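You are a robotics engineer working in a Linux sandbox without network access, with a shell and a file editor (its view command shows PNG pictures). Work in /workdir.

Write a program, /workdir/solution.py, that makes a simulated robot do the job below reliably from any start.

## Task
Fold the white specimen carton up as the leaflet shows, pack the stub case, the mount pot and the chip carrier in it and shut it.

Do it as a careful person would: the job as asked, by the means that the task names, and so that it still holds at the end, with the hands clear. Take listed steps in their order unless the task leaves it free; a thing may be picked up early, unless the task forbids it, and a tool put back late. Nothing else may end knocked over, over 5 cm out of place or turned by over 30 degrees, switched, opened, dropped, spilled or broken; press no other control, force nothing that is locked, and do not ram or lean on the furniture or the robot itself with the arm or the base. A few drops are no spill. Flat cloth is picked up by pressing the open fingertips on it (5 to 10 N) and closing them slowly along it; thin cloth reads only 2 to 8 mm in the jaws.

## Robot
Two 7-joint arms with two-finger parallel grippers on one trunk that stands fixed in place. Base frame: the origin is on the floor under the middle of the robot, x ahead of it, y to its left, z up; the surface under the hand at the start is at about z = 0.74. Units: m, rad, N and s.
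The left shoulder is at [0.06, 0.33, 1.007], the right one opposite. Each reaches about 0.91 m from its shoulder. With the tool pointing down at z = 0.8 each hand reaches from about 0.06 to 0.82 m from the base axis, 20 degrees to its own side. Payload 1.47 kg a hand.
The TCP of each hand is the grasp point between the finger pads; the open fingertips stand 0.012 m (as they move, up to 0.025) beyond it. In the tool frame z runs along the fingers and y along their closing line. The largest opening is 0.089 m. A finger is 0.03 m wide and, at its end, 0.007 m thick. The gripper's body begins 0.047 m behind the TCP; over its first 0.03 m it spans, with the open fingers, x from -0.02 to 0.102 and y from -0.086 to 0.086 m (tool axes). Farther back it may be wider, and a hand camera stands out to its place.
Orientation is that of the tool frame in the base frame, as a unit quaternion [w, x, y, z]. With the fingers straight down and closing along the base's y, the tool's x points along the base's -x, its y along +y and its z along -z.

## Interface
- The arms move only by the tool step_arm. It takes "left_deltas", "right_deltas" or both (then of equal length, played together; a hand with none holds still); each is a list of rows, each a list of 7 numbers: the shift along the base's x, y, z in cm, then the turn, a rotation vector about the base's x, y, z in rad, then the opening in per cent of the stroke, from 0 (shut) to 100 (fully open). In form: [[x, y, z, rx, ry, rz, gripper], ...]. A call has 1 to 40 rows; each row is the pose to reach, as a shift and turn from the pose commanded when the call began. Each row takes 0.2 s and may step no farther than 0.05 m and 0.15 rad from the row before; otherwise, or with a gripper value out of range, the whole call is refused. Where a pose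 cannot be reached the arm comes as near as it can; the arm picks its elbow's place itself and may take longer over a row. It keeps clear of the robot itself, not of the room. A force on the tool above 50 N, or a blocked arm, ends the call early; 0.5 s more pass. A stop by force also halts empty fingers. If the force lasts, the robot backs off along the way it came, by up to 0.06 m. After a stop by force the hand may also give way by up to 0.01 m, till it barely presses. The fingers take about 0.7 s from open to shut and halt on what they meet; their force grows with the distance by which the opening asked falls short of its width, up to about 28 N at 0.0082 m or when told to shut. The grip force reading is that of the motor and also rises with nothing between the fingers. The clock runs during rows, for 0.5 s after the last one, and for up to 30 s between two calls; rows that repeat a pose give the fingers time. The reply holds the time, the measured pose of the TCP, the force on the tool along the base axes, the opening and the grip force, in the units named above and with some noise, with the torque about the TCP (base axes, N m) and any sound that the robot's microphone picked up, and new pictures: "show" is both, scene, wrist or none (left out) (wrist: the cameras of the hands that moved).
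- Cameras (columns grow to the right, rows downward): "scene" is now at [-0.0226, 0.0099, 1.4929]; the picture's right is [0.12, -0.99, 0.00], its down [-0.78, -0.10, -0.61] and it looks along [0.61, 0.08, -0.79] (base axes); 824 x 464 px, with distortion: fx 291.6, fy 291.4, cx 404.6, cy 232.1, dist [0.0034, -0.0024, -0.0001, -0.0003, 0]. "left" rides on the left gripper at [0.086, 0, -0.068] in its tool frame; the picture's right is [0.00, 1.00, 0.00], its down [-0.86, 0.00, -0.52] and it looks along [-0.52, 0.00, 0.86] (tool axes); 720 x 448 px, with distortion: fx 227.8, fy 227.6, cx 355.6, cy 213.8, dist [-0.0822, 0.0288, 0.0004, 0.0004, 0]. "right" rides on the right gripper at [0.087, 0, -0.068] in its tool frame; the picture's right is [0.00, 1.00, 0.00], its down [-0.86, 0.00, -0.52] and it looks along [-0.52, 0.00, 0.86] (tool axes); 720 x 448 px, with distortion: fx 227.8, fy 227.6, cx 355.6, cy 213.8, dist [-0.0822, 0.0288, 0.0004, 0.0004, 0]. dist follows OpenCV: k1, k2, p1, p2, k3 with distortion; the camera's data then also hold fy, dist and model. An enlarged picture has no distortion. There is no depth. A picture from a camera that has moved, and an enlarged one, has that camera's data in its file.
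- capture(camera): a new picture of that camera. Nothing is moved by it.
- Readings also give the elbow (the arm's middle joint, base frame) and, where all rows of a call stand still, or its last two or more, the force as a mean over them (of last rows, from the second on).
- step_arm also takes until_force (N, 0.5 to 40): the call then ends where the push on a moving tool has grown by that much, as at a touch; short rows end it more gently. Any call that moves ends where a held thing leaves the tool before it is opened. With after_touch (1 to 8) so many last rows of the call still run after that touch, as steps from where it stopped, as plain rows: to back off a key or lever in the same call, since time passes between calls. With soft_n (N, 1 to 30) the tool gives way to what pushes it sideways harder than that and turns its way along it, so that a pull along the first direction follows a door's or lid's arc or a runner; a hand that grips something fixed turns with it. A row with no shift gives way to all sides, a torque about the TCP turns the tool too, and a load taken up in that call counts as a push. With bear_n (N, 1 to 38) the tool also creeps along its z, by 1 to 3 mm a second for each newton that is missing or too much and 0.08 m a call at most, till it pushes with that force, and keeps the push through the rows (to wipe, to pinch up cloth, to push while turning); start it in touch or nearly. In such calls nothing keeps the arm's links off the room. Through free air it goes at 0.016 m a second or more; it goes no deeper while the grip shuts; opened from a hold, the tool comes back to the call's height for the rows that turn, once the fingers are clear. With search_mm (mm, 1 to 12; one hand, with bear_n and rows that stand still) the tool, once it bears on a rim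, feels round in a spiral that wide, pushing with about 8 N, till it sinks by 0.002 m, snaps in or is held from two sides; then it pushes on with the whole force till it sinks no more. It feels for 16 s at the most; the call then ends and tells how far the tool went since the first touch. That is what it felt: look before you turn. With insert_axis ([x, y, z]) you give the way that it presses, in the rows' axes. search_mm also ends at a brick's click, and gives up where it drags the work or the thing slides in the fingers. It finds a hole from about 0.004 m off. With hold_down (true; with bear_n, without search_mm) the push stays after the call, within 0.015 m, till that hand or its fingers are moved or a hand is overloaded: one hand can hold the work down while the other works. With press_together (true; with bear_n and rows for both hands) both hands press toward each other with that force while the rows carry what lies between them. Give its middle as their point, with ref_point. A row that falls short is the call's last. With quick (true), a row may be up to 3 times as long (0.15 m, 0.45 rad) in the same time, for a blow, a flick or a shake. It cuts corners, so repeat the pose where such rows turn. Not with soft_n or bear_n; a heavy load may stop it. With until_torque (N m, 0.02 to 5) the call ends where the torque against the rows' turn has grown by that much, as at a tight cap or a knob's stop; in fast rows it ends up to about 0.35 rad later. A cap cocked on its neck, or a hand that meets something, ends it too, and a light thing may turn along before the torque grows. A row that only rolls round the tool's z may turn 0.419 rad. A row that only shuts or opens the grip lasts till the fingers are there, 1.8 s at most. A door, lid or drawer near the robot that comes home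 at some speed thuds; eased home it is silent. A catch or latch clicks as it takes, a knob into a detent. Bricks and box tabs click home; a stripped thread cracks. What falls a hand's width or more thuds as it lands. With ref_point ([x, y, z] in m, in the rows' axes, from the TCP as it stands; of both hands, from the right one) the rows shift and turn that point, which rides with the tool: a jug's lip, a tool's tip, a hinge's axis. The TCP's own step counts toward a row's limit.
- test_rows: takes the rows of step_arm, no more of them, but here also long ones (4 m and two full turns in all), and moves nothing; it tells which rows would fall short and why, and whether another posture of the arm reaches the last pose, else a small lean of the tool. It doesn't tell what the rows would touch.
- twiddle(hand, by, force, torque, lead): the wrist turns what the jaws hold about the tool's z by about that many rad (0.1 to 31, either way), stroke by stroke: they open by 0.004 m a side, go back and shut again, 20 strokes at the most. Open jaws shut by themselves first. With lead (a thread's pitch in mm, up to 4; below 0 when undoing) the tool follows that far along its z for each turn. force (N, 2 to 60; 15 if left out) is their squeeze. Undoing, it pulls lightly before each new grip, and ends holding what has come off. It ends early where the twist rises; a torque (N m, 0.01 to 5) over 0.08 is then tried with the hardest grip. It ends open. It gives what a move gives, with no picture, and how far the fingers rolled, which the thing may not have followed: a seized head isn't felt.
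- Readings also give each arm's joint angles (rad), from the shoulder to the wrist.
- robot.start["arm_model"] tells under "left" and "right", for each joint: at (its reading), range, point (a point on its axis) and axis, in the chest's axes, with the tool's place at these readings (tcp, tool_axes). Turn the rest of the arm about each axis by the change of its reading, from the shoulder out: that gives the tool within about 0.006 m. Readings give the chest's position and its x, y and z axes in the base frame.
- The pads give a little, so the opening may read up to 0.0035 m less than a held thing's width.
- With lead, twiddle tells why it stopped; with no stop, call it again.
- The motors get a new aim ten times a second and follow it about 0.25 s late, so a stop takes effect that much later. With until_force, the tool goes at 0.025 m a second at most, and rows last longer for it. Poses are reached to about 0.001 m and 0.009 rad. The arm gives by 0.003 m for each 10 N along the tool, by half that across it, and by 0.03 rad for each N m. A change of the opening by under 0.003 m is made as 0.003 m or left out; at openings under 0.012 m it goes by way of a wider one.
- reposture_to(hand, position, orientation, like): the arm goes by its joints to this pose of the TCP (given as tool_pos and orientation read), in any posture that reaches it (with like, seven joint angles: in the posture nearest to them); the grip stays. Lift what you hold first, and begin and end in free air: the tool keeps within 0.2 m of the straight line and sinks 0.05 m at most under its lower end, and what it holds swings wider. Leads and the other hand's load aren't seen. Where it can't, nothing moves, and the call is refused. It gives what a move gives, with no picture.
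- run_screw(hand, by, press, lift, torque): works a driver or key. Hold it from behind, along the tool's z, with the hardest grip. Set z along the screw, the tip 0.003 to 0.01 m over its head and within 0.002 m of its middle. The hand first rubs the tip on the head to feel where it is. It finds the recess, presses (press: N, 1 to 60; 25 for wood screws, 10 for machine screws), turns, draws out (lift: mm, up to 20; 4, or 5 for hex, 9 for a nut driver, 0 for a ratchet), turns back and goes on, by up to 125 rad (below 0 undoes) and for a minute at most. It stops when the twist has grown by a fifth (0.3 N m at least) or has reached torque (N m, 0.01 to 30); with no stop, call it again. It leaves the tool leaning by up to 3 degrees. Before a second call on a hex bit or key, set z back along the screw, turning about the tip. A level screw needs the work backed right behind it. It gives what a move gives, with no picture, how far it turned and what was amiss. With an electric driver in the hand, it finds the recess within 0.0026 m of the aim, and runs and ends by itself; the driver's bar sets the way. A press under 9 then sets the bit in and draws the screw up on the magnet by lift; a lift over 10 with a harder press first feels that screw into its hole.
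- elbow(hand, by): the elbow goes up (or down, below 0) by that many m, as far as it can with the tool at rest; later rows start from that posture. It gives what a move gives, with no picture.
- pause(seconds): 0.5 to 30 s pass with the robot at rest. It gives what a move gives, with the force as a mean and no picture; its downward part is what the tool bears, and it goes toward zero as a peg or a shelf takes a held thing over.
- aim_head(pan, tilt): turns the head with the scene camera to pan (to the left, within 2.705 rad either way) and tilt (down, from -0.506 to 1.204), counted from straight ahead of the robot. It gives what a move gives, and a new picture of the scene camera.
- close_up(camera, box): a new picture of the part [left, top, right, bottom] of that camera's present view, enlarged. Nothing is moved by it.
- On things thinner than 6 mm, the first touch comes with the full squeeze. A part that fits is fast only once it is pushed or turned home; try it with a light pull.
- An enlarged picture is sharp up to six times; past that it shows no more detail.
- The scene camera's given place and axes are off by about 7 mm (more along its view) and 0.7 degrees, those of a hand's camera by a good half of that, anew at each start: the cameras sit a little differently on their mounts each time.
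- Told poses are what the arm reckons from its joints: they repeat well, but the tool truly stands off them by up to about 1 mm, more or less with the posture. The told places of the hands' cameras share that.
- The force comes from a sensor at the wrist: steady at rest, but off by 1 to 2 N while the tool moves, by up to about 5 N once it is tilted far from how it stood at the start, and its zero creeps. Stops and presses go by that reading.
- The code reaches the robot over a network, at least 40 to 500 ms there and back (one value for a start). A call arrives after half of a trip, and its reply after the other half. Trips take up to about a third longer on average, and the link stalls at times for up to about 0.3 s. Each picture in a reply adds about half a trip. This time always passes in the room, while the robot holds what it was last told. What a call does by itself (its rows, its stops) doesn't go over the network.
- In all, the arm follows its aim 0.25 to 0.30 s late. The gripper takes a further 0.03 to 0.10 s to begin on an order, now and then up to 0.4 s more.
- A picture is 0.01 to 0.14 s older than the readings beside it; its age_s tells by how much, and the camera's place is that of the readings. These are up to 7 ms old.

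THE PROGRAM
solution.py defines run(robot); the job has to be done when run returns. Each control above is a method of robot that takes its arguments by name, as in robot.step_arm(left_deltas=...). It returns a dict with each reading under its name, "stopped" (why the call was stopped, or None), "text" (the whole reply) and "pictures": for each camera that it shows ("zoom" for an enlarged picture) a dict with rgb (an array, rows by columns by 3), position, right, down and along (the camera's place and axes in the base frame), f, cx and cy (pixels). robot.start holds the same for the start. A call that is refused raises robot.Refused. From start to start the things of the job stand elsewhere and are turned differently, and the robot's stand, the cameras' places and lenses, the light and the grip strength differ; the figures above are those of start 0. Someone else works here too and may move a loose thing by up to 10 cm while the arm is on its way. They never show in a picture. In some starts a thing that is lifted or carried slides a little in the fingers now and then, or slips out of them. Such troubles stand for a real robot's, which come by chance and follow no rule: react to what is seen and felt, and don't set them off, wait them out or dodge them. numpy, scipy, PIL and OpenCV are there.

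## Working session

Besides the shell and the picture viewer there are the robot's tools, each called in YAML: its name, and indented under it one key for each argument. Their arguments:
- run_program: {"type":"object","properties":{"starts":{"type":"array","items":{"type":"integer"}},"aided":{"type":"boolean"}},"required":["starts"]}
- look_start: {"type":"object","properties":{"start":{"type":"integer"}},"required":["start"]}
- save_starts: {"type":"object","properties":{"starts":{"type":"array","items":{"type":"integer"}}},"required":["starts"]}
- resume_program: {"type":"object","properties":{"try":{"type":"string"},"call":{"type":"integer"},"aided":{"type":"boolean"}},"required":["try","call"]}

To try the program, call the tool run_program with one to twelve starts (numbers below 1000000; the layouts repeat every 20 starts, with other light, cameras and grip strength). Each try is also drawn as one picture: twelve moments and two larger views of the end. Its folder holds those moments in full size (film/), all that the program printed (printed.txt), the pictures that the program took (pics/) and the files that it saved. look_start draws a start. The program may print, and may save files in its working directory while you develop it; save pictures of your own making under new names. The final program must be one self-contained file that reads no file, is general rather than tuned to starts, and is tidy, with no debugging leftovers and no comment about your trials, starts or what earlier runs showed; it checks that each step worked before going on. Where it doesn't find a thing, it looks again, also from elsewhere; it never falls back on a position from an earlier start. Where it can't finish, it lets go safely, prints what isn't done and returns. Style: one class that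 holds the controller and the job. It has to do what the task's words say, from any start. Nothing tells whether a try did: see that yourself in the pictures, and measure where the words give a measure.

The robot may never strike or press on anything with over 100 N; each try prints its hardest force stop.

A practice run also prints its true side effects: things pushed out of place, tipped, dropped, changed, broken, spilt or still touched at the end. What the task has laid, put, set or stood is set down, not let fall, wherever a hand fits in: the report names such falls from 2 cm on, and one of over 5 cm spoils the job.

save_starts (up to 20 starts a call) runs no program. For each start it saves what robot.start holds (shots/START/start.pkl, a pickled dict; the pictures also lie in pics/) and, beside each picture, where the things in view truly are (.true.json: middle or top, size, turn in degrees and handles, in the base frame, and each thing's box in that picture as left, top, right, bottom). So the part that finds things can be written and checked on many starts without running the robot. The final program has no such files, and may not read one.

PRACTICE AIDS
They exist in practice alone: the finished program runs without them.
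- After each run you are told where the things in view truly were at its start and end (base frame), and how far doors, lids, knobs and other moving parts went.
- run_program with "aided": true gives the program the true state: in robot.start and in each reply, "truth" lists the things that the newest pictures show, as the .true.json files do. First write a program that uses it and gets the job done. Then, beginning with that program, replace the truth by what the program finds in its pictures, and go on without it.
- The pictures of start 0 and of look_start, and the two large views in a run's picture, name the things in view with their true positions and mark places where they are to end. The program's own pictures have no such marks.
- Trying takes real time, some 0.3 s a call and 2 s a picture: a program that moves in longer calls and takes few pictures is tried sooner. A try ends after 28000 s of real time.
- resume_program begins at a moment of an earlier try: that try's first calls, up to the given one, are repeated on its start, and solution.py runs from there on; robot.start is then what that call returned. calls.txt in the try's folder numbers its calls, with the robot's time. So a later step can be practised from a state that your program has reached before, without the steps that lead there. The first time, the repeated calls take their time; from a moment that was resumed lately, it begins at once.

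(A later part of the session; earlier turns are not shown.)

```bash
cd /workdir; ls runs | tail -15; cmp solution.py dev/final_077.py && echo same; cat runs/077_start251000/printed.txt; wc -l runs/077_start251000/calls.txt; ls runs/077_start251000 runs/077_start251000/film
```

```text
074_start928979
074_start939097
075_start673470
076_start673470
077_start240010
077_start251000
077_start262012
077_start273017
077_start284003
077_start295006
077_start306013
077_start317014
077_start328009
077_start339007
077_start673470
same
fold the lid's near wing: a pose is out of reach
fold the lid's near wing: stopped in row 3 (right hand): the force on the tool passed its limit at 59 N (the readings are from after the stop) (hand on the other arm); the commanded pose is now the measured one
fold the lid's near wing: the arm finds no way
The carton is packed and shut.
452 runs/077_start251000/calls.txt
runs/077_start251000:
calls.txt
film
film.png
pics
printed.txt
solution.py

runs/077_start251000/film:
00_0s.png
01_56s.png
02_132s.png
03_241s.png
04_404s.png
05_523s.png
06_594s.png
07_653s.png
08_784s.png
09_867s.png
10_904s.png
11_964s.png
```

```bash
cd /workdir; cat src/b_ctrl.py 2>/dev/null || ls src
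```

```text
class CartonJob:
    def __init__(self, robot):
        self.robot = robot
        self.reply = robot.start
        self.arms = robot.start['arm_model']
        self.chest = np.array(robot.start['chest position'])
        self.aim = {}  # per hand: commanded position, rotation and opening
        self.pressing = {}  # per hand that holds the work down: its sideways correction
        for hand in (LEFT, RIGHT):
            self.aim[hand] = (None, None, min(STROKE, 1000 * self.reply[hand + '_grip_width']))
            self.sync(hand)
        self.origin = np.array([0.0, 0.0, 740.0])
        self.yaw = 0.0
        self.angles = dict.fromkeys(PANELS, 0.0)
        self.loose = set()  # folds whose angle is not held by anything
        self.mounts = {camera: np.zeros(6) for camera in ('scene', LEFT, RIGHT)}
        self.last = {}  # per camera: its latest whole picture
        self.places = {}  # per item: x, y and turn where it was last seen
        self.stances = dict.fromkeys(ITEMS, FLAT)
        self.held = None  # the item in a hand, that hand, and its pose over where it took the item
        self.fallen = set()  # items that have slipped out and not been set down since
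        self.support = self.room = None
        self.clicks = 0

    # ------------------------------------------------------------------ frames and readings

    @property
    def axes(self):
        return turn(UP, self.yaw)

    def to_world(self, local):
        return self.origin + np.asarray(local, float) @ self.axes.T

    def to_carton(self, world):
        return (np.asarray(world, float) - self.origin) @ self.axes

    def measured(self, hand):
        w, x, y, z = self.reply[hand + '_orientation']
        return 1000 * np.array(self.reply[hand + '_tool_pos']), Rotation.from_quat([x, y, z, w]).as_matrix()

    def from_shoulder(self, hand, world):
        """The level way from a hand's shoulder to these points."""
        return world[..., :2] - 1000 * (self.chest + self.arms[hand]['point'][0])[:2]

    def opening(self, hand):
        return 1000 * self.reply[hand + '_grip_width']

    def force(self, hand):
        return np.array(self.reply[hand + '_ft_force']) @ self.axes

    @staticmethod
    def finger_length(opening):
        return 25 - 12 * (opening / STROKE) ** 2

    def tip(self, hand):
        position, rotation = self.measured(hand)
        return self.to_carton(position + rotation[:, 2] * self.finger_length(self.opening(hand)))

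    def pose(self, tip, rotation, opening=0.0):
        """The hand's pose that puts the fingertips' middle at `tip`, given in the carton's frame."""
        rotation = self.axes @ rotation
        return self.to_world(tip) - rotation[:, 2] * self.finger_length(opening), rotation, opening

    def shifted(self, hand, shift=(0, 0, 0), opening=None):
        position, rotation, now = self.aim[hand]
        return position + self.axes @ shift, rotation, now if opening is None else opening

    def sync(self, hand):
        self.aim[hand] = (*self.measured(hand), self.aim[hand][2])

    def call(self, control, **arguments):
        reply = getattr(self.robot, control)(**arguments)
        if 'left_tool_pos' in reply:
            self.reply = reply
        self.clicks += sum(line.count('click') for line in reply['text'].split('\n') if 'heard' in line)
        return reply

    # ------------------------------------------------------------------ moving

    def rows(self, hand, way, step):
        rows = []
        position, rotation, opening = self.aim[hand]
        for goal in way:
            spin = Rotation.from_matrix(goal[1] @ rotation.T).as_rotvec(degrees=True)
            count = max(1, int(np.ceil(max(np.linalg.norm(goal[0] - position) / step,
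                                           np.linalg.norm(spin) / 7.5) - 1e-6)))
            rows += [(position + u * (goal[0] - position), turn(spin, u) @ rotation,
                      opening + u * (goal[2] - opening)) for u in np.arange(1, count + 1) / count]
            position, rotation, opening = goal
        return rows

    def move_both(self, ways, step=40.0, **options):
        """Take each hand through its poses. Tells whether a touch that was asked for ended the motion."""
        rows = {hand: self.rows(hand, way, step) for hand, way in ways.items()}
        count = max(map(len, rows.values()))
        rows = {hand: way + way[-1:] * (count - len(way)) for hand, way in rows.items()}
        done = 0
        while done < count:
            deltas = {}
            for hand, way in rows.items():
                start, facing, _ = self.aim[hand]
                deltas[hand + '_deltas'] = [
                    [*((position - start) / 10).tolist(),
                     *Rotation.from_matrix(rotation @ facing.T).as_rotvec().tolist(),
                     float(np.clip(100 * opening / STROKE, 0, 100))]
                    for position, rotation, opening in way[done:done + 40]]
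            reply = self.call('step_arm', **deltas, **options)
            stop, short = reply['stopped'], 'out of reach' in reply['text']
            ends = {hand: way[done:done + 40][-1] for hand, way in rows.items()}
            self.aim.update(ends)
            if stop or short or 'bear_n' in options:
                for hand in rows:
                    self.sync(hand)
            if stop and 'left the tool' in stop:
                done += max(0, int(stop.split('row ')[1].split()[0]) - 1)
            elif stop and 'changed by as much' in stop:
                return True
            elif stop:
                raise RuntimeError(stop)
            elif short and any(np.linalg.norm(self.aim[hand][0] - end[0]) > 15 for hand, end in ends.items()):
                raise RuntimeError('a pose is out of reach')
            else:
                done += 40
        return False

    def move(self, hand, way, step=40.0, **options):
        return self.move_both({hand: way}, step, **options)

    def touch(self, hand, pose, force=2):
        """Creep toward a pose. Tells whether something was met on the way."""
        return self.move(hand, [pose], step=2, until_force=force)

    def stay(self, hand, rows):
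        return [self.aim[hand]] * rows

    def kinematics(self, hand, joints):
        """The tool's position (m), rotation and Jacobian at these joint angles."""
        arm = self.arms[hand]
        axes = np.array(arm['axis'])
        turns = Rotation.from_rotvec(axes * (joints - arm['at'])[:, None]).as_matrix()
        rotation, shift = np.eye(3), np.zeros(3)
        points, directions = [], []
        for pivot, axis, spin in zip(np.array(arm['point']) + self.chest, axes, turns):
            points.append(rotation @ pivot + shift)
            directions.append(rotation @ axis)
            shift = shift + rotation @ (pivot - spin @ pivot)
            rotation = rotation @ spin
        position = rotation @ (arm['tcp'] + self.chest) + shift
        jacobian = np.vstack([np.cross(directions, position - np.array(points)).T, np.transpose(directions)])
        return position, rotation @ np.transpose(arm['tool_axes']), jacobian

    def posture(self, hand, pose):
        """Joint angles for a pose with the elbow up, and how far (mm) they fall short of it."""
        arm = self.arms[hand]
        low, high = np.transpose(arm['range'])
        goal, away = pose[0] / 1000, self.from_shoulder(hand, pose[0])
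        weights = np.array([1, 1, 1, 0.3, 0.3, 0.3])
        found = []
        for roll in (-2, 0, 2):
            joints = np.array([np.arctan2(away[1], away[0]) * arm['axis'][0][2], 0.4, 0, 1.6, 0, 1.2, roll])
            for count in range(40):
                position, rotation, jacobian = self.kinematics(hand, joints)
                error = weights * np.r_[goal - position, Rotation.from_matrix(pose[1] @ rotation.T).as_rotvec()]
                jacobian = jacobian * weights[:, None]
                inverse = jacobian.T @ np.linalg.inv(jacobian @ jacobian.T + 1e-4 * np.eye(6))
                wish = np.clip(low + 0.4 - joints, 0, None) - np.clip(joints - high + 0.4, 0, None)
                wish[2] -= joints[2] * (count < 30)
                change = inverse @ error + 0.3 * (wish - inverse @ jacobian @ wish)
                joints = np.clip(joints + change / max(1, np.abs(change).max() / 0.3), low + 0.03, high - 0.03)
            short = 1000 * np.linalg.norm(error)
            found.append((short + 0.1 * abs(joints[6]) + 0.1 * abs(joints[2]), short, joints))
        _, short, joints = min(found, key=lambda entry: entry[0])
        return joints, short

    def reaches(self, hand, pose):
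        """Whether the arm reaches a pose and the air above it with a little to spare."""
        away = point(self.from_shoulder(hand, pose[0]))
        return self.posture(hand, (pose[0] + 6 * away / np.linalg.norm(away) + 100 * UP, pose[1]))[1] < 1

    def reposture(self, hand, pose):
        x, y, z, w = Rotation.from_matrix(pose[1]).as_quat().tolist()
        try:
            self.call('reposture_to', hand=hand, position=(pose[0] / 1000).tolist(), orientation=[w, x, y, z],
                      like=self.posture(hand, pose)[0].tolist())
        except self.robot.Refused:
            return False
        self.sync(hand)
        return True

    def travel(self, hand, xy, rotation, opening=0.0, z=110.0):
        """Rise, then go through free air to a point over the work, ending with the elbow up."""
        goal = self.pose(point(xy, z), rotation, opening)
        rise = self.origin[2] + 135 - self.aim[hand][0][2]
        if rise > 2:
            self.move(hand, [self.shifted(hand, UP * rise)])
        if not self.reposture(hand, goal):
            self.reposture(hand, (1000 * np.array([0.42, 0.2 * SIDE[hand], 0.98]), goal[1]))
            if not self.reposture(hand, goal):
                raise RuntimeError('the arm finds no way')
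        if np.linalg.norm(self.aim[hand][0] - goal[0]) > 2 or abs(opening - self.aim[hand][2]) > 1:
            self.move(hand, [goal])
        self.aim[hand] = goal

    def parked(self, hand):
        return np.linalg.norm(self.to_world(self.tip(hand)) - [330, 370 * SIDE[hand], self.origin[2] + 180]) < 30

    def park(self, *hands):
        for hand in hands or (LEFT, RIGHT):
            if not self.parked(hand):
                self.travel(hand, self.to_carton([330, 370 * SIDE[hand], 0]), self.axes.T @ tool(EASY[hand]),
                            self.aim[hand][2], 180)

    def press(self, hand, way, force):
        self.pressing.setdefault(hand, np.zeros(3))
        self.move(hand, way, step=2, bear_n=force, hold_down=True, insert_axis=[0, 0, -1])

    def hold(self, hand, xy, rotation, forces, opening=0.0, z=CARD, bias=(0, 0)):
        """Come down on the carton and keep it pressed to the table without pushing it aside."""
        self.move(hand, [self.pose(point(xy, z + 12), rotation, opening)])
        rest = self.force(hand)
        self.touch(hand, self.pose(point(xy, z - 6), rotation, opening))
        for force in np.atleast_1d(forces).tolist():
            self.press(hand, self.stay(hand, 4), force)
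            correction = point((self.force(hand) - rest)[:2] + bias) / 1.5
            self.pressing[hand] += correction
            self.press(hand, [self.shifted(hand, correction)] * 3, force)
        if abs(self.tip(hand)[2] - z) > 12:
            raise RuntimeError('the finger has missed its spot on the carton')

    def release(self, hand, rise=55.0):
        back = 16 * UP - self.pressing.pop(hand, np.zeros(3))
        self.move(hand, [self.shifted(hand, back), self.shifted(hand, back + rise * UP)], step=8)
        self.sync(hand)
```

```bash
cd /workdir; cat src/d_fold.py
```

```text
    # ------------------------------------------------------------------ single flaps

    def lift_edge(self, hand, hinge, out, length, rotation, top=50):
        """Push on a flat flap's edge and carry it up along its arc, so that it rests raised. Tells if it came."""
        hinge, out = point(hinge), point(out)

        def beside(radius, z):
            return self.pose(hinge + out * (radius + 6) + UP * z, rotation)

        push = dict(bear_n=14, insert_axis=(-self.axes @ out).tolist())
        arc = [length * (UP * s - out * (1 - c)) for s, c in zip(*sincos(np.linspace(0, top, 21)[1:]))]
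        for _ in range(3):
            self.move(hand, [beside(length + 5, 45), beside(length + 5, 8)])
            touched = self.touch(hand, beside(length + 5, -6))
            z = self.tip(hand)[2] - 2.5 if touched else -3.5
            self.move(hand, [beside(length + 5, z), beside(length - 2, z)], step=2.5)
            self.move(hand, self.stay(hand, 3), **push)
            self.move(hand, [self.shifted(hand, shift) for shift in arc], **push)
            if (self.tip(hand) - hinge) @ out > length / 4:
                self.move(hand, [self.shifted(hand, 30 * out)], step=10)
                self.sync(hand)
                return True
            self.note('slid over')
        return False

    def crease(self, hand, hinge, out, length, camera, angle, lean=0):
        """Bend a raised flap over to `angle` and let it spring back slowly."""
        hinge, out = point(hinge), point(out)

        def behind(now):
            s, c = sincos(now)
            radius = np.interp(now, [0.75 * angle, 0.88 * angle], [length - 21, 27])
            tilt = np.interp(now, [70, 115], [0, lean])
            z = max(2, length * s - 19.5) if now <= 90 else 1.5 + radius * s - 1.5 * c
            along = np.linspace(0, length, 200)
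            height = 1.5 + along * s - 1.5 * c - z
            gaps = along * c + 1.5 * s + np.interp(height, *FINGERS) - height * sincos(tilt)[0]
            reach = radius * c + 6 if now > 135 else gaps[height >= 0].max()
            return self.pose(hinge + out * reach + UP * z, tool(camera, tilt * out))

        way = [self.pose(hinge + out * (length + 17) + UP * z, tool(camera)) for z in (25, 2.5)]
        self.move(hand, way + [behind(now) for now in np.r_[np.arange(18, angle, 6), angle, angle]], step=10)
        self.note(' deep')
        rest = 0.55 * min(angle, 172) - 10
        easing = np.r_[np.arange(angle, rest + 20, -6), np.arange(rest + 20, rest - 12, -2)]
        self.move(hand, [behind(now) for now in easing])
        self.note(' eased')
        self.move(hand, [self.shifted(hand, 8 * out), self.shifted(hand, 12 * out + 60 * UP)], step=20)

    def confirm(self, name, least, *views):
        """See that a fold has taken, in these views and new ones from both hands."""
        self.loose.add(name)
        if self.fold_angle([*views, self.look(LEFT), self.look(RIGHT)], name) < least:
            raise RuntimeError(f'the {name} rests at {self.angles[name]:.0f} degrees')

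    def fold_flap(self, name):
        """One hand holds the carton down while the other folds the flap."""
        length, hand, camera, lean, angle, least, spot, *holding = FLAPS[name]
        (_, hinge, out, _), holder, holding = PANELS[name], OTHER[hand], tool(*holding)
        self.park(hand)
        self.travel(holder, spot, holding)
        self.travel(hand, np.add(hinge, np.multiply(out, length + 10)), tool(camera))
        self.locate()
        self.hold(holder, spot, holding, 30, bias=np.multiply(out, 4))
        self.locate()
        if self.angles[name] < 12:
            self.lift_edge(hand, hinge, out, length, tool(camera))
        self.crease(hand, hinge, out, length, camera, angle, lean)
        low_view = self.look(holder)
        self.release(holder)
        self.confirm(name, least, low_view)
        self.note(name)

    # ------------------------------------------------------------------ the tray

    def fold_ear(self, hand, across, along, gap):
        """One finger sweeps the ear round and pinches it to its wall, which the other finger backs."""
        rotation = tool(EASY[hand])

        def jaws(inner, y, outer, z=10):
            return self.pose([across * (inner + outer) / 2, along * y, z], rotation, outer - inner)

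        self.travel(hand, (across * 127, along * 124), rotation)
        self.locate()
        sweep = [(127, 124, 127), (105, 124, 119), (85, 122, 116), (68, 113, 116),
                 (58, 100, 116), (54, 85, 116), (54, 65, 116), (58, 50, 116)]
        self.move(hand, [jaws(*row) for row in sweep], step=12)
        pinch = [(63, 47, 113), (68, 45, 110), (72, 45, 104), (76, 45, 98), (77, 45, 91)] + [(85, 45, 85)] * 4
        self.move(hand, [jaws(min(inner, 85 - gap), y, outer) for inner, y, outer in pinch])
        leave = [(72, 45, 90), (66, 45, 96), (58, 47, 102), (54, 52, 108), (50, 62, 114), (50, 80, 114),
                 (50, 96, 114)]
        self.move(hand, [jaws(min(inner, 85 - gap), y, outer) for inner, y, outer in leave]
                  + [jaws(50, 96, 114, 85)], step=12)
        self.note('ear')

    def fold_ears(self, end):
        hand, along, spot, gap, least = (RIGHT, -1, (0, 200), 26, 68) if end == 'front' else (LEFT, 1, (0, -160), 8, 78)
        holder = OTHER[hand]
        self.park(hand)
        self.travel(holder, spot, tool(EASY[holder]), STROKE)
        self.locate()
        self.hold(holder, spot, tool(EASY[holder]), 20, STROKE)
        for side, across in (('far', 1), ('near', -1)):
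            if self.angles[f'{side} {end} ear'] < least:
                self.fold_ear(hand, across, along, gap)
                self.confirm(f'{side} {end} ear', least)
        self.release(holder)
        self.park(holder)

    def astride(self, y, z, opening=0.0, lean=0.0, x=0.0):
        """The right hand over the front wall, with the tip of its inner finger at y and z."""
        s, c = sincos(lean)
        return self.pose([x, y - opening / 2 * c, z - opening / 2 * s + x / 12],
                         tool(FAR, (x / 3, -lean)), opening)

    def raise_front(self, curled):
        """Stand the front wall up: a flat one from under its edge, a curled one between the open fingers."""
        holding = tool(FAR, (0, 25))
        self.park(RIGHT)
        self.travel(LEFT, (0, 45), holding)
        self.travel(RIGHT, (0, -194), tool(FAR))
        self.locate()
        self.hold(LEFT, (0, 45), holding, 30, bias=(0, -2))
        self.locate()
        if curled:
            way = [(y, z, 44, 30) for y, z in ((-110, 90), (-88, 64), (-76, 57), (-60, 53), (-47, 50))]
        elif self.lift_edge(RIGHT, (0, -130), FRONT, 53.5, tool(FAR), top=58):
            way = [(-200, 20), (-200, 2.5), (-190, 2.5), (-184, 10), (-175, 20), (-164, 28), (-154, 36),
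                   (-141, 47), (-126, 58), (-106, 66, 0, 8), (-86, 68, 0, 15), (-70, 66, 0, 20), (-60, 62, 0, 20)]
        else:
            raise RuntimeError("the finger slides over the card's edge")
        self.move(RIGHT, [self.astride(*row) for row in way], step=5.5)
        self.release(LEFT)
        self.note('front up')

    def square_sides(self):
        """Press both back ears down with the open left hand, which pulls the sides upright."""
        rotation = tool(BACK, (0, 6))

        def on_ears(x, z):
            return self.pose([0, 77, z], rotation, min(STROKE, 2 * (x - 6)))

        self.move(LEFT, [self.pose([0, 77, 85], tool(FAR, (0, 25)))]
                  + [self.pose([0, 77, 85], tool(sincos(90 - spin), (0, 25 - 19 * spin / 90)))
                     for spin in (30, 60)] + [self.pose([0, 77, 85], rotation, STROKE)])
        arc = zip(*sincos(np.r_[np.arange(72, 92.1, 2), 92, 92]))
        self.move(LEFT, [on_ears(51, 57)] + [on_ears(81.5 + 42 * c - 44.5 * s, 1 + 42 * s + 44.5 * c) for s, c in arc])
        self.note('squared')

    def reach_round(self):
        """The inner finger keeps the inner wall level while the outer one goes behind the front wall."""
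        self.move(RIGHT, [self.astride(*row) for row in
                          ((-53, 57, 0, 14), (-49, 50, 0, 7), (-48, 45, 0, 0), (-49, 51, 0, -6), (-50, 54, 0, -12))],
                  step=4)
        self.note('closed')
        self.move(RIGHT, [self.astride(-50, 54, opening, -12) for opening in range(6, 46, 6)])
        self.note('opened')
        self.move(RIGHT, [self.astride(*row) for row in
                          ((-49, 53, 44, -6), (-49, 52, 44, 0), (-48, 51, 44, 6), (-48, 51, 42, 12),
                           (-48, 50, 41, 18), (-47, 50, 42, 24), (-46, 49, 44, 30))])
        self.note('tilted')

    def roll_over(self):
        """The inner finger folds the inner wall down while the outer one backs the front wall."""
        way = []
        for angle in range(95, 151, 5):
            s, c = sincos(angle)
            lean = np.interp(angle, [95, 120, 150], [30, 25, 12])
            radius = np.interp(angle, [95, 150], [30, 33])
            y = -75.5 + radius * s - 1.5 * c
            way.append(self.astride(y, 50 + radius * c + 1.5 * s, (y + 84) / sincos(lean)[1], lean))
        self.move(RIGHT, way)
        self.note('150')

    def hold_base(self):
        holding = tool(FAR, (0, 28))
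        self.move(LEFT, [self.pose([0, y, z], holding) for y, z in ((90, 85), (25, 60))])
        self.hold(LEFT, (0, 25), holding, 35)
        self.note('held')

    def seat_tabs(self):
        """Pinch the inner wall against the front wall, which brings its tabs over their slots."""
        down = (-57, 15, 29, 6, 20), (-57, 12, 28, 3, 45), (-58, 7, 26, 2, 45), (-61, 6, 23, 1, 45)
        self.move(RIGHT, [self.astride(*row) for row in down], step=3)
        self.note('low')
        self.move(RIGHT, [self.astride(y, z, y + 84, 0, 45) for y, z in ((-64, 7), (-67, 9), (-70, 11), (-73, 13))
                          for _ in range(3)] + [self.astride(-78.5, 11, 0, 0, 45)] * 4)
        self.note('pinch %.1f' % self.opening(RIGHT))

    def click_tabs(self):
        """While the right hand keeps its pinch, the left presses on the wall's top."""
        self.release(LEFT)
        self.move(LEFT, [self.pose([-60 * u, 60, 95], tool(sincos(90 + 90 * u), (-10 * u, 28 - 13 * u)))
                         for u in (0, 0.3, 0.6, 1)])
        self.note('turned')
        rotation = tool(FRONT, (-10, 15))
        y = self.tip(RIGHT)[1]
        self.move(LEFT, [self.pose([-60, y, 85], rotation)])
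        with suppress(RuntimeError):  # a miss shows in that nothing clicks
            self.hold(LEFT, (-60, y), rotation, (12, 26), z=54)
        self.note('press %d' % self.clicks)
        for squeezes in range(4):
            self.move(RIGHT, [self.shifted(RIGHT, opening=13)] * 3)
            self.note('loose %.1f' % self.opening(RIGHT))
            if self.clicks > 1:
                break
            self.move(RIGHT, [self.shifted(RIGHT, opening=0)] * 5)
            self.note('gap %.1f %d' % (self.opening(RIGHT), self.reply['right_finger_force']))
        self.move(RIGHT, [self.shifted(RIGHT, opening=22)] * 3)
        self.note('free')
        if squeezes:  # a stiff wall takes longer to sit square
            self.press(LEFT, self.stay(LEFT, 14), 30)
            self.note('squarer')
        self.release(LEFT, 20)
        self.move(LEFT, [self.pose([-60, 100, 120], rotation)])

    def fold_front(self):
        self.clicks = 0
        curled = self.angles['front'] > 25
        self.raise_front(curled)
        self.angles.update(UNLOCKED)
        self.loose |= set(UNLOCKED)
        self.square_sides()
        if not curled:
            self.reach_round()
        self.roll_over()
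        self.move(LEFT, [self.shifted(LEFT, UP * rise, opening) for rise, opening in ((5, 69), (12, 85), (50, 85))],
                  step=5)
        self.hold_base()
        for _ in range(3):
            self.seat_tabs()
            self.click_tabs()
            if self.clicks > 1:
                break
            self.hold_base()
        self.move(RIGHT, [self.astride(-58, z, 40, 0, 45) for z in (15, 90)], step=15)
        self.note('clicked %d' % self.clicks)
        if not self.clicks:
            raise RuntimeError('the tabs did not click')
        self.let_go()
        self.angles.update(LOCKED)
        self.loose -= set(LOCKED)

    # ------------------------------------------------------------------ the lid

    def on_lid(self, wall, lid, radius, lean):
        """The shut left fingers touching the lid's outside, `radius` from its hinge."""
        s, c = sincos(wall + lid)
        along, normal = np.array([c, s]), np.array([s, -c])
        heights = np.r_[0, np.arange(9, 120.0)]
        s, c = sincos(lean)
        side = np.outer(heights, [s, c]) + np.outer(np.interp(heights, *FINGERS), [-c, s])
        beside = (radius + side @ along <= 154.5) | (heights == 0)
        s, c = sincos(wall)
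        tip = [81.7 + 48.3 * c, 1.5 + 48.3 * s] + radius * along + (1.5 - (side @ normal)[beside].min()) * normal
        return self.pose([0, *tip], tool(FAR, (0, lean)))

    def crease_back(self, grip, rotation):
        """Lift the lid by its flap, which creases the back wall, and lower it till it rests ajar."""
        hinge = np.array([0, 81.7, 1.5])

        def swung(angle, pull, back=0, opening=0):
            swing = turn([1, 0, 0], angle)
            position, facing, _ = self.pose(hinge + swing @ (grip - hinge + [0, pull, 0]), swing @ rotation)
            return position - back * facing[:, 2], facing, opening

        self.move(LEFT, [self.pose(grip - 6 * rotation[:, 2], rotation, 36)]
                  + [self.pose(grip, rotation, opening) for opening in (24, 12, 6, 0, 0, 0)])
        self.move(LEFT, [swung(angle, 3) for angle in range(0, 61, 3)]
                  + [swung(angle, (angle - 18) / 20) for angle in range(57, 17, -3)])
        self.move(LEFT, [swung(18, 0, 0, 12), swung(18, 0, 0, 22), swung(18, 0, 0, 36), swung(18, 0, 50, 36)], step=15)
        self.note('lid raised')

    def raise_lid(self):
        """The right finger holds the front wall's top, while the left gets under the lid and pushes it over."""
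        rotation, holding = tool(FAR, (0, 18)), tool(FAR, (0, -48))
        grip = np.array([0, 283, 1.5]) - 13 * rotation[:, 2]
        above = grip - 90 * rotation[:, 2]
        self.travel(LEFT, above, rotation, 36, above[2])
        self.travel(RIGHT, (0, -73), holding)
        self.locate()
        self.move(RIGHT, [self.pose([0, -73, 72], holding)])
        self.locate()
        self.hold(RIGHT, (0, -73), holding, 20, z=55)
        self.locate()
        if self.angles['back'] < 25:
            self.crease_back(grip, rotation)
        round_flap = [(320, 130, 15), (330, 100, 30), (325, 40, 45)]
        self.move(LEFT, [self.pose([0, y, z], tool(FAR, (0, lean))) for y, z, lean in round_flap])
        under = [self.pose([0, y, 7], tool(FAR, (0, 45))) for y in (305, 270)]
        arc = [(12, 0, 135, 45), (20, 0, 135, 45), (27, 3, 135, 45), (35, 8, 135, 45), (44, 14, 130, 45),
               (52, 22, 120, 45), (60, 28, 95, 42), (70, 28, 60, 37), (80, 25, 30, 30), (88, 22, 15, 25)]
        self.move(LEFT, under + [self.on_lid(*row) for row in arc], step=11)
        self.note('back up')
        self.angles.update(SPRUNG)
        self.loose |= {'back', 'lid'}
        over = [(90, 40, 25, 20), (90, 48, 45, 20), (90, 55, 72, 20), (90, 64, 70, 20), (90, 70, 69, 20)]
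        self.move(LEFT, [self.on_lid(*row) for row in over], step=5)
        self.note('lid 70')

    def tuck_flap(self):
        """The finger on the front wall rolls upright and so guides the flap in behind that wall."""
        contact = self.to_world(self.tip(RIGHT) - [0, 4, 2])
        self.sync(RIGHT)
        position, rotation, _ = self.aim[RIGHT]
        rolls = [turn(self.axes[:, 0], -angle) for angle in np.r_[np.linspace(2, 31, 15), 31]]
        self.move(RIGHT, [(contact + roll @ (position - contact), roll @ rotation, 0) for roll in rolls],
                  bear_n=14, hold_down=True, insert_axis=[0, 0, -1])
        self.note('rolled')
        if self.tip(RIGHT)[2] < 44:
            raise RuntimeError('the finger has slipped off the front wall')
        self.move(LEFT, [self.on_lid(90, lid, 68, 20) for lid in (75, 80, 84)], step=3)
        self.note('lid 84')
        self.pressing.pop(RIGHT)
        self.move(RIGHT, [self.shifted(RIGHT, shift) for shift in ((0, -2, 12), (0, -15, 20), (0, -90, 50))], step=8)

    def shut_lid(self):
        if self.angles['lid'] < 75:
            self.raise_lid()
            self.tuck_flap()
        else:
            self.travel(LEFT, (0, 16), tool(FAR, (0, 20)))
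            self.move(LEFT, [self.on_lid(90, 75, 66, 20)])
        self.move(LEFT, [self.on_lid(90, lid, 66, 20) for lid in (86, 87, 88, 88.7, 88.7, 88.7)], step=4)
        self.note('lid 90')
        self.move(LEFT, [self.shifted(LEFT, 6 * UP), self.shifted(LEFT, 40 * UP)], step=4)
        self.park()
        self.angles.update(SHUT)
        self.look('scene')
        view = self.look('scene', self.to_world(list(product((-130, 130), (-130, 230), (0, 190)))))
        top = self.project(view, self.to_world(np.moveaxis(np.mgrid[-65:66:3, -60:66:3, 52:53][..., 0], 0, -1)))
        colours = self.sample(view['rgb'], top).reshape(-1, 3)
        colours /= colours.sum(1, keepdims=True)
        coloured = np.mean(np.abs(colours - np.median(colours, axis=0)).max(1) > 0.06)
        self.note('coloured %.3f' % coloured)
        if coloured > 0.11:
            self.angles.update(SPRUNG)
            raise RuntimeError('the lid has sprung open')
        if self.fold_angle([view], 'lid') < 84:
            raise RuntimeError('the lid stands ajar')
        self.note('shut')
```

```bash
cd /workdir; cat src/a_head.py src/f_job.py; cut -c1-230 runs/077_start251000/calls.txt | sed -n 1,150p
```

```text
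"""Fold the specimen carton, pack three items in it and shut it.

Lengths are in mm and angles in degrees. The carton's frame has its origin on the table under
the middle of the carton's base, y toward the lid, z up and x toward the far side wall.
"""
from contextlib import suppress
from itertools import product

import cv2
import numpy as np
from scipy.optimize import least_squares
from scipy.spatial.transform import Rotation

LEFT, RIGHT = 'left', 'right'
OTHER = {LEFT: RIGHT, RIGHT: LEFT}
SIDE = {LEFT: 1, RIGHT: -1}
UP = np.array([0.0, 0.0, 1.0])
FAR, NEAR, BACK, FRONT = (1, 0), (-1, 0), (0, 1), (0, -1)
EASY = {LEFT: FRONT, RIGHT: BACK}  # where each hand's camera points with a relaxed wrist
STROKE = 89.0
CARD = 3.0
LOW, HIGH = 30.0, 70.0  # heights at which an item is carried: over the other items, and over the carton's walls

# Half the thickness of the shut fingers (second row) at heights above their tip (first row).
FINGERS = np.array([[0, 8.9, 9, 42, 50, 58, 62, 65], [6, 6, 13, 13, 19, 33, 50, 56]])


def turn(axis, degrees):
    return Rotation.from_rotvec(np.radians(degrees) * np.asarray(axis, float)).as_matrix()


def point(xy, z=0.0):
    return np.array([xy[0], xy[1], z], float)


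def sincos(degrees):
    return np.sin(np.radians(degrees)), np.cos(np.radians(degrees))


def tool(camera, lean=(0, 0)):
    """Fingers down, the camera toward `camera`, the wrist leaning by `lean` toward x and y."""
    x = point(camera) / np.hypot(*camera)
    return turn([-lean[1], lean[0], 0], 1) @ np.column_stack([x, np.cross(-UP, x), -UP])



    # ------------------------------------------------------------------ getting ready

    def find_carton(self):
        """Search the whole table with the arms aside, from other angles too if need be."""
        self.park()
        for pan in (0.0, 0.3, -0.3):
            self.call('aim_head', pan=pan, tilt=0.95)
            view = self.look('scene')
            self.search(view)
            if self.fit([view], (6, 3, 2)) > 0.62:
                return view
        raise RuntimeError('the carton is not seen')

    def calibrate(self):
        """Feel the table's height, then learn from the flat blank how the cameras really sit."""
        self.travel(RIGHT, (0, 0), tool(BACK))
        self.move(RIGHT, [self.pose([0, 0, 35], tool(BACK))])
        if not self.touch(RIGHT, self.pose([0, 0, -35], tool(BACK)), 3):
            raise RuntimeError('the table is not felt')
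        if abs(self.tip(RIGHT)[2] - CARD + 1) > 3:
            self.origin[2] += self.tip(RIGHT)[2] - CARD + 1
        self.note('table')
        views = []
        for camera in (BACK, FAR, FRONT):
            self.travel(RIGHT, (0, -100), tool(camera), z=120)
            self.travel(LEFT, (0, 230), tool(camera), z=120)
            views += [self.look(LEFT), self.look(RIGHT)]
        self.park()
        views.append(self.look('scene'))
        if self.fit(views, (24, 12, 6, 3, 2), (LEFT, RIGHT, 'scene')) < 0.85:
            self.mounts = {camera: np.zeros(6) for camera in self.mounts}
            raise RuntimeError('the pictures of the blank do not agree')

    def survey(self):
        """With the arms aside, find the items and map the table."""
        self.park()
        view = self.look('scene')
        region = np.array([(self.origin[0] + x, y, self.origin[2]) for x in (-80, 340) for y in (-300, 340)])
        enlarged = self.look('scene', region)
        for name in ITEMS:
            self.spot(enlarged, name)
        if not self.fallen:
            self.map_table(view)

    def drawbacks(self, poses):
        """For poses (x, y, turn) of the carton: how badly it would lie for folding, and what it sweeps on the way."""
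        def carried(points, poses):
            s, c = sincos(poses[:, 2:])
            return np.stack([poses[:, :1] + c * points[:, 0] - s * points[:, 1],
                             poses[:, 1:2] + s * points[:, 0] + c * points[:, 1]], -1)

        now = np.r_[self.origin[:2], self.yaw]
        rim = np.vstack([points[0, ::8, :2] for points in RIMS.values()])
        overhang = np.maximum(0, 10 - self.on_map(self.support, carried(BEARING, poses))).max(1)
        edges = self.on_map(self.support, carried(LIFTED, poses))
        snagging = (np.clip(np.minimum(edges + 10, 24 - edges), 0, 6) + 0.4 * (edges < 0)).max(1)
        crowding = np.maximum(0, 14 - self.clearance(carried(np.vstack([WORK_ROOM, rim]), poses))).max(1)
        sweeping = np.max([np.maximum(0, 2 - self.clearance(carried(rim, now + u * (poses - now)))).max(1)
                           for u in (0.15, 0.3, 0.45, 0.6, 0.8)], axis=0)
        stretch = (np.abs((poses - [440, -95, 0]) / [85, 55, 8]) ** 3).sum(1)
        return overhang / 3 + snagging + (crowding / 5) ** 2 + stretch + sweeping / 3

    def drag(self, goal):
        """Slide the carton over the table with a finger of each hand pressed on it."""
        rotation = tool(FAR)
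        left = max(range(150, 241, 15),
                   key=lambda y: y + 9 * min(15, self.on_map(self.support, self.to_world([[0, y, 0]]))[0]))
        spots = {LEFT: (0, left), RIGHT: (0, -160 if self.angles['front'] < 10 else -20)}
        for hand, spot in spots.items():
            self.travel(hand, spot, rotation)
        self.locate()
        for hand, spot in spots.items():
            self.move(hand, [self.pose(point(spot, 12), rotation)])
            self.touch(hand, self.pose(point(spot, -5), rotation))
        push = dict(bear_n=18, insert_axis=[0, 0, -1])
        self.move_both({hand: self.stay(hand, 5) for hand in spots}, **push)
        tips, ways = {hand: self.tip(hand) for hand in spots}, {hand: [] for hand in spots}
        way = goal - np.r_[self.origin[:2], self.yaw]
        beyond = 1 + 4 / max(4, np.linalg.norm(way * [1, 1, 3.5]))  # the fingers give, so the carton lags
        for *self.origin[:2], self.yaw in goal + np.outer(np.r_[np.linspace(0, beyond, 25)[1:], beyond] - 1, way):
            for hand in spots:
                ways[hand].append(self.pose(tips[hand], rotation))
        self.move_both(ways, **push)
        self.move_both({hand: [self.shifted(hand, rise * UP) for rise in (15, 110)] for hand in spots}, step=12)
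        self.note('dragged')
        self.locate((40, 24, 12, 6, 3, 2))

    def lay_out(self):
        """Bring the carton to where it lies well on the table with room round it, in reach of both hands."""
        poses = np.mgrid[330:561:5, -170:-15:8, -9:10:3].reshape(3, -1).T.astype(float)
        for _ in range(3):
            costs = self.drawbacks(np.vstack([poses, np.r_[self.origin[:2], self.yaw]]))
            self.note('costs %.1f %.1f %s' % (costs[-1], costs.min(), poses[costs[:-1].argmin()]))
            if costs[-1] < costs.min() + 1.5:
                break
            self.drag(poses[costs.argmin()])

    def get_ready(self):
        self.find_carton()
        self.calibrate()
        self.survey()
        self.lay_out()

    # ------------------------------------------------------------------ the job

    def let_go(self):
        """Put back what is held and take the hands away, last the one that holds the carton down."""
        with suppress(RuntimeError, self.robot.Refused):
            if self.held and self.grips(*self.held[:2]):
                name, hand, lifted = self.held
                self.move(hand, [self.shifted(hand, UP * (lifted[0] - self.aim[hand][0])), lifted], step=20)
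                self.set_down(name, hand)
            self.held = None
            for hand in sorted((LEFT, RIGHT), key=self.pressing.__contains__):
                if hand in self.pressing:
                    self.release(hand)
                elif self.opening(hand) > self.aim[hand][2] + 2:
                    self.move(hand, [self.shifted(hand, opening=min(STROKE, self.opening(hand) + 20))] * 3)
                self.park(hand)

    def attempt(self, title, step, *arguments):
        """Do a step. After a mishap, let go, find the carton anew and try again."""
        for count in range(7 if step == self.pack else 4):
            try:
                if count and self.room is not None:
                    self.places.clear()
                    self.find_carton()
                    self.survey()
                    if step not in (self.pack, self.shut_lid):
                        self.lay_out()
                step(*arguments)
                return True
            except Exception as trouble:
                print(f'{title}: {trouble}')
                self.note('FAILED %s' % trouble)
                self.let_go()
        return False

    def run(self):
        steps = [('find the blank and lay it out', self.get_ready),
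                 *((f'fold the {name}', self.fold_flap, name) for name in ('far side', 'near side')),
                 *((f'fold the {end} ears', self.fold_ears, end) for end in ('front', 'back')),
                 ('roll the front wall over and lock its tabs', self.fold_front),
                 *((f"fold the lid's {name}", self.fold_flap, name) for name in ('far wing', 'near wing', 'flap')),
                 *((f'pack the {name}', self.pack, name) for name in ITEMS),
                 ('shut the lid', self.shut_lid)]
        while steps and self.attempt(*steps[0]):
            del steps[0]
        self.let_go()
        print('Not done: ' + '; '.join(step[0] for step in steps) if steps else 'The carton is packed and shut.')


def run(robot):
    CartonJob(robot).run()
1 2.4 s reposture_to
2 5.4 s reposture_to
3 6.9 s aim_head
4 7.6 s capture
5 11.7 s reposture_to
6 14.3 s step_arm
7 15.7 s step_arm
8 20.4 s step_arm
9 22.0 s step_arm
10 23.5 s reposture_to
11 28.6 s reposture_to
12 30.4 s step_arm
13 30.8 s capture
14 31.5 s capture
15 34.8 s reposture_to
16 37.7 s reposture_to
17 38.2 s capture
18 38.9 s capture
19 42.1 s reposture_to
20 45.1 s reposture_to
21 45.5 s capture
22 46.2 s capture
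23 48.5 s reposture_to
24 53.9 s reposture_to
25 54.4 s capture
26 56.0 s capture
27 56.7 s close_up
28 61.9 s reposture_to
29 65.5 s reposture_to
30 66.0 s capture
31 66.7 s capture
32 67.4 s capture
33 69.3 s step_arm
34 71.7 s step_arm
35 73.3 s step_arm
36 75.7 s step_arm
37 77.7 s step_arm
38 83.7 s step_arm
39 86.7 s step_arm
40 87.3 s capture
41 87.9 s capture
42 88.6 s capture
43 93.3 s reposture_to
44 96.3 s reposture_to
45 99.2 s reposture_to
46 99.7 s capture
47 100.3 s capture
48 101.1 s capture
49 103.1 s step_arm
50 105.1 s step_arm
51 106.9 s step_arm
52 108.9 s step_arm
53 109.4 s capture
54 110.0 s capture
55 110.8 s capture
56 112.7 s step_arm
57 114.9 s step_arm
58 116.9 s step_arm
59 118.4 s step_arm
60 123.4 s step_arm
61 125.2 s step_arm
62 132.2 s step_arm
63 138.4 s step_arm
64 140.3 s step_arm
65 140.8 s capture
66 144.0 s step_arm
67 144.5 s capture
68 145.1 s capture
69 147.0 s step_arm
70 149.3 s reposture_to
71 150.6 s step_arm
72 152.5 s reposture_to
73 155.8 s reposture_to
74 156.3 s capture
75 157.0 s capture
76 157.7 s capture
77 159.9 s step_arm
78 161.8 s step_arm
79 163.7 s step_arm
80 166.2 s step_arm
81 166.7 s capture
82 167.4 s capture
83 168.1 s capture
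84 171.1 s step_arm
85 173.5 s step_arm
86 175.4 s step_arm
87 177.0 s step_arm
88 182.0 s step_arm
89 183.6 s step_arm
90 190.6 s step_arm
91 196.8 s step_arm
92 198.8 s step_arm
93 199.2 s capture
94 202.5 s step_arm
95 203.0 s capture
96 203.7 s capture
97 205.6 s step_arm
98 207.8 s reposture_to
99 209.1 s step_arm
100 211.7 s reposture_to
101 214.2 s step_arm
102 214.7 s capture
103 215.4 s capture
104 217.3 s step_arm
105 220.0 s step_arm
106 221.8 s step_arm
107 223.9 s step_arm
108 226.5 s reposture_to
109 226.9 s capture
110 227.6 s capture
111 228.2 s capture
112 234.0 s step_arm
113 236.8 s step_arm
114 241.3 s step_arm
115 241.8 s capture
116 242.4 s capture
117 244.0 s step_arm
118 246.2 s reposture_to
119 248.0 s step_arm
120 248.4 s capture
121 249.1 s capture
122 249.8 s capture
123 255.5 s step_arm
124 258.3 s step_arm
125 262.5 s step_arm
126 263.0 s capture
127 263.7 s capture
128 267.1 s step_arm
129 268.6 s step_arm
130 270.9 s reposture_to
131 272.1 s step_arm
132 273.5 s reposture_to
133 275.2 s step_arm
134 275.7 s capture
135 276.4 s capture
136 278.3 s step_arm
137 281.0 s step_arm
138 282.8 s step_arm
139 284.8 s step_arm
140 288.4 s reposture_to
141 291.1 s step_arm
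142 291.5 s capture
143 292.2 s capture
144 292.9 s capture
145 298.6 s step_arm
146 301.5 s step_arm
147 306.1 s step_arm
148 306.5 s capture
149 307.2 s capture
150 308.7 s step_arm
```

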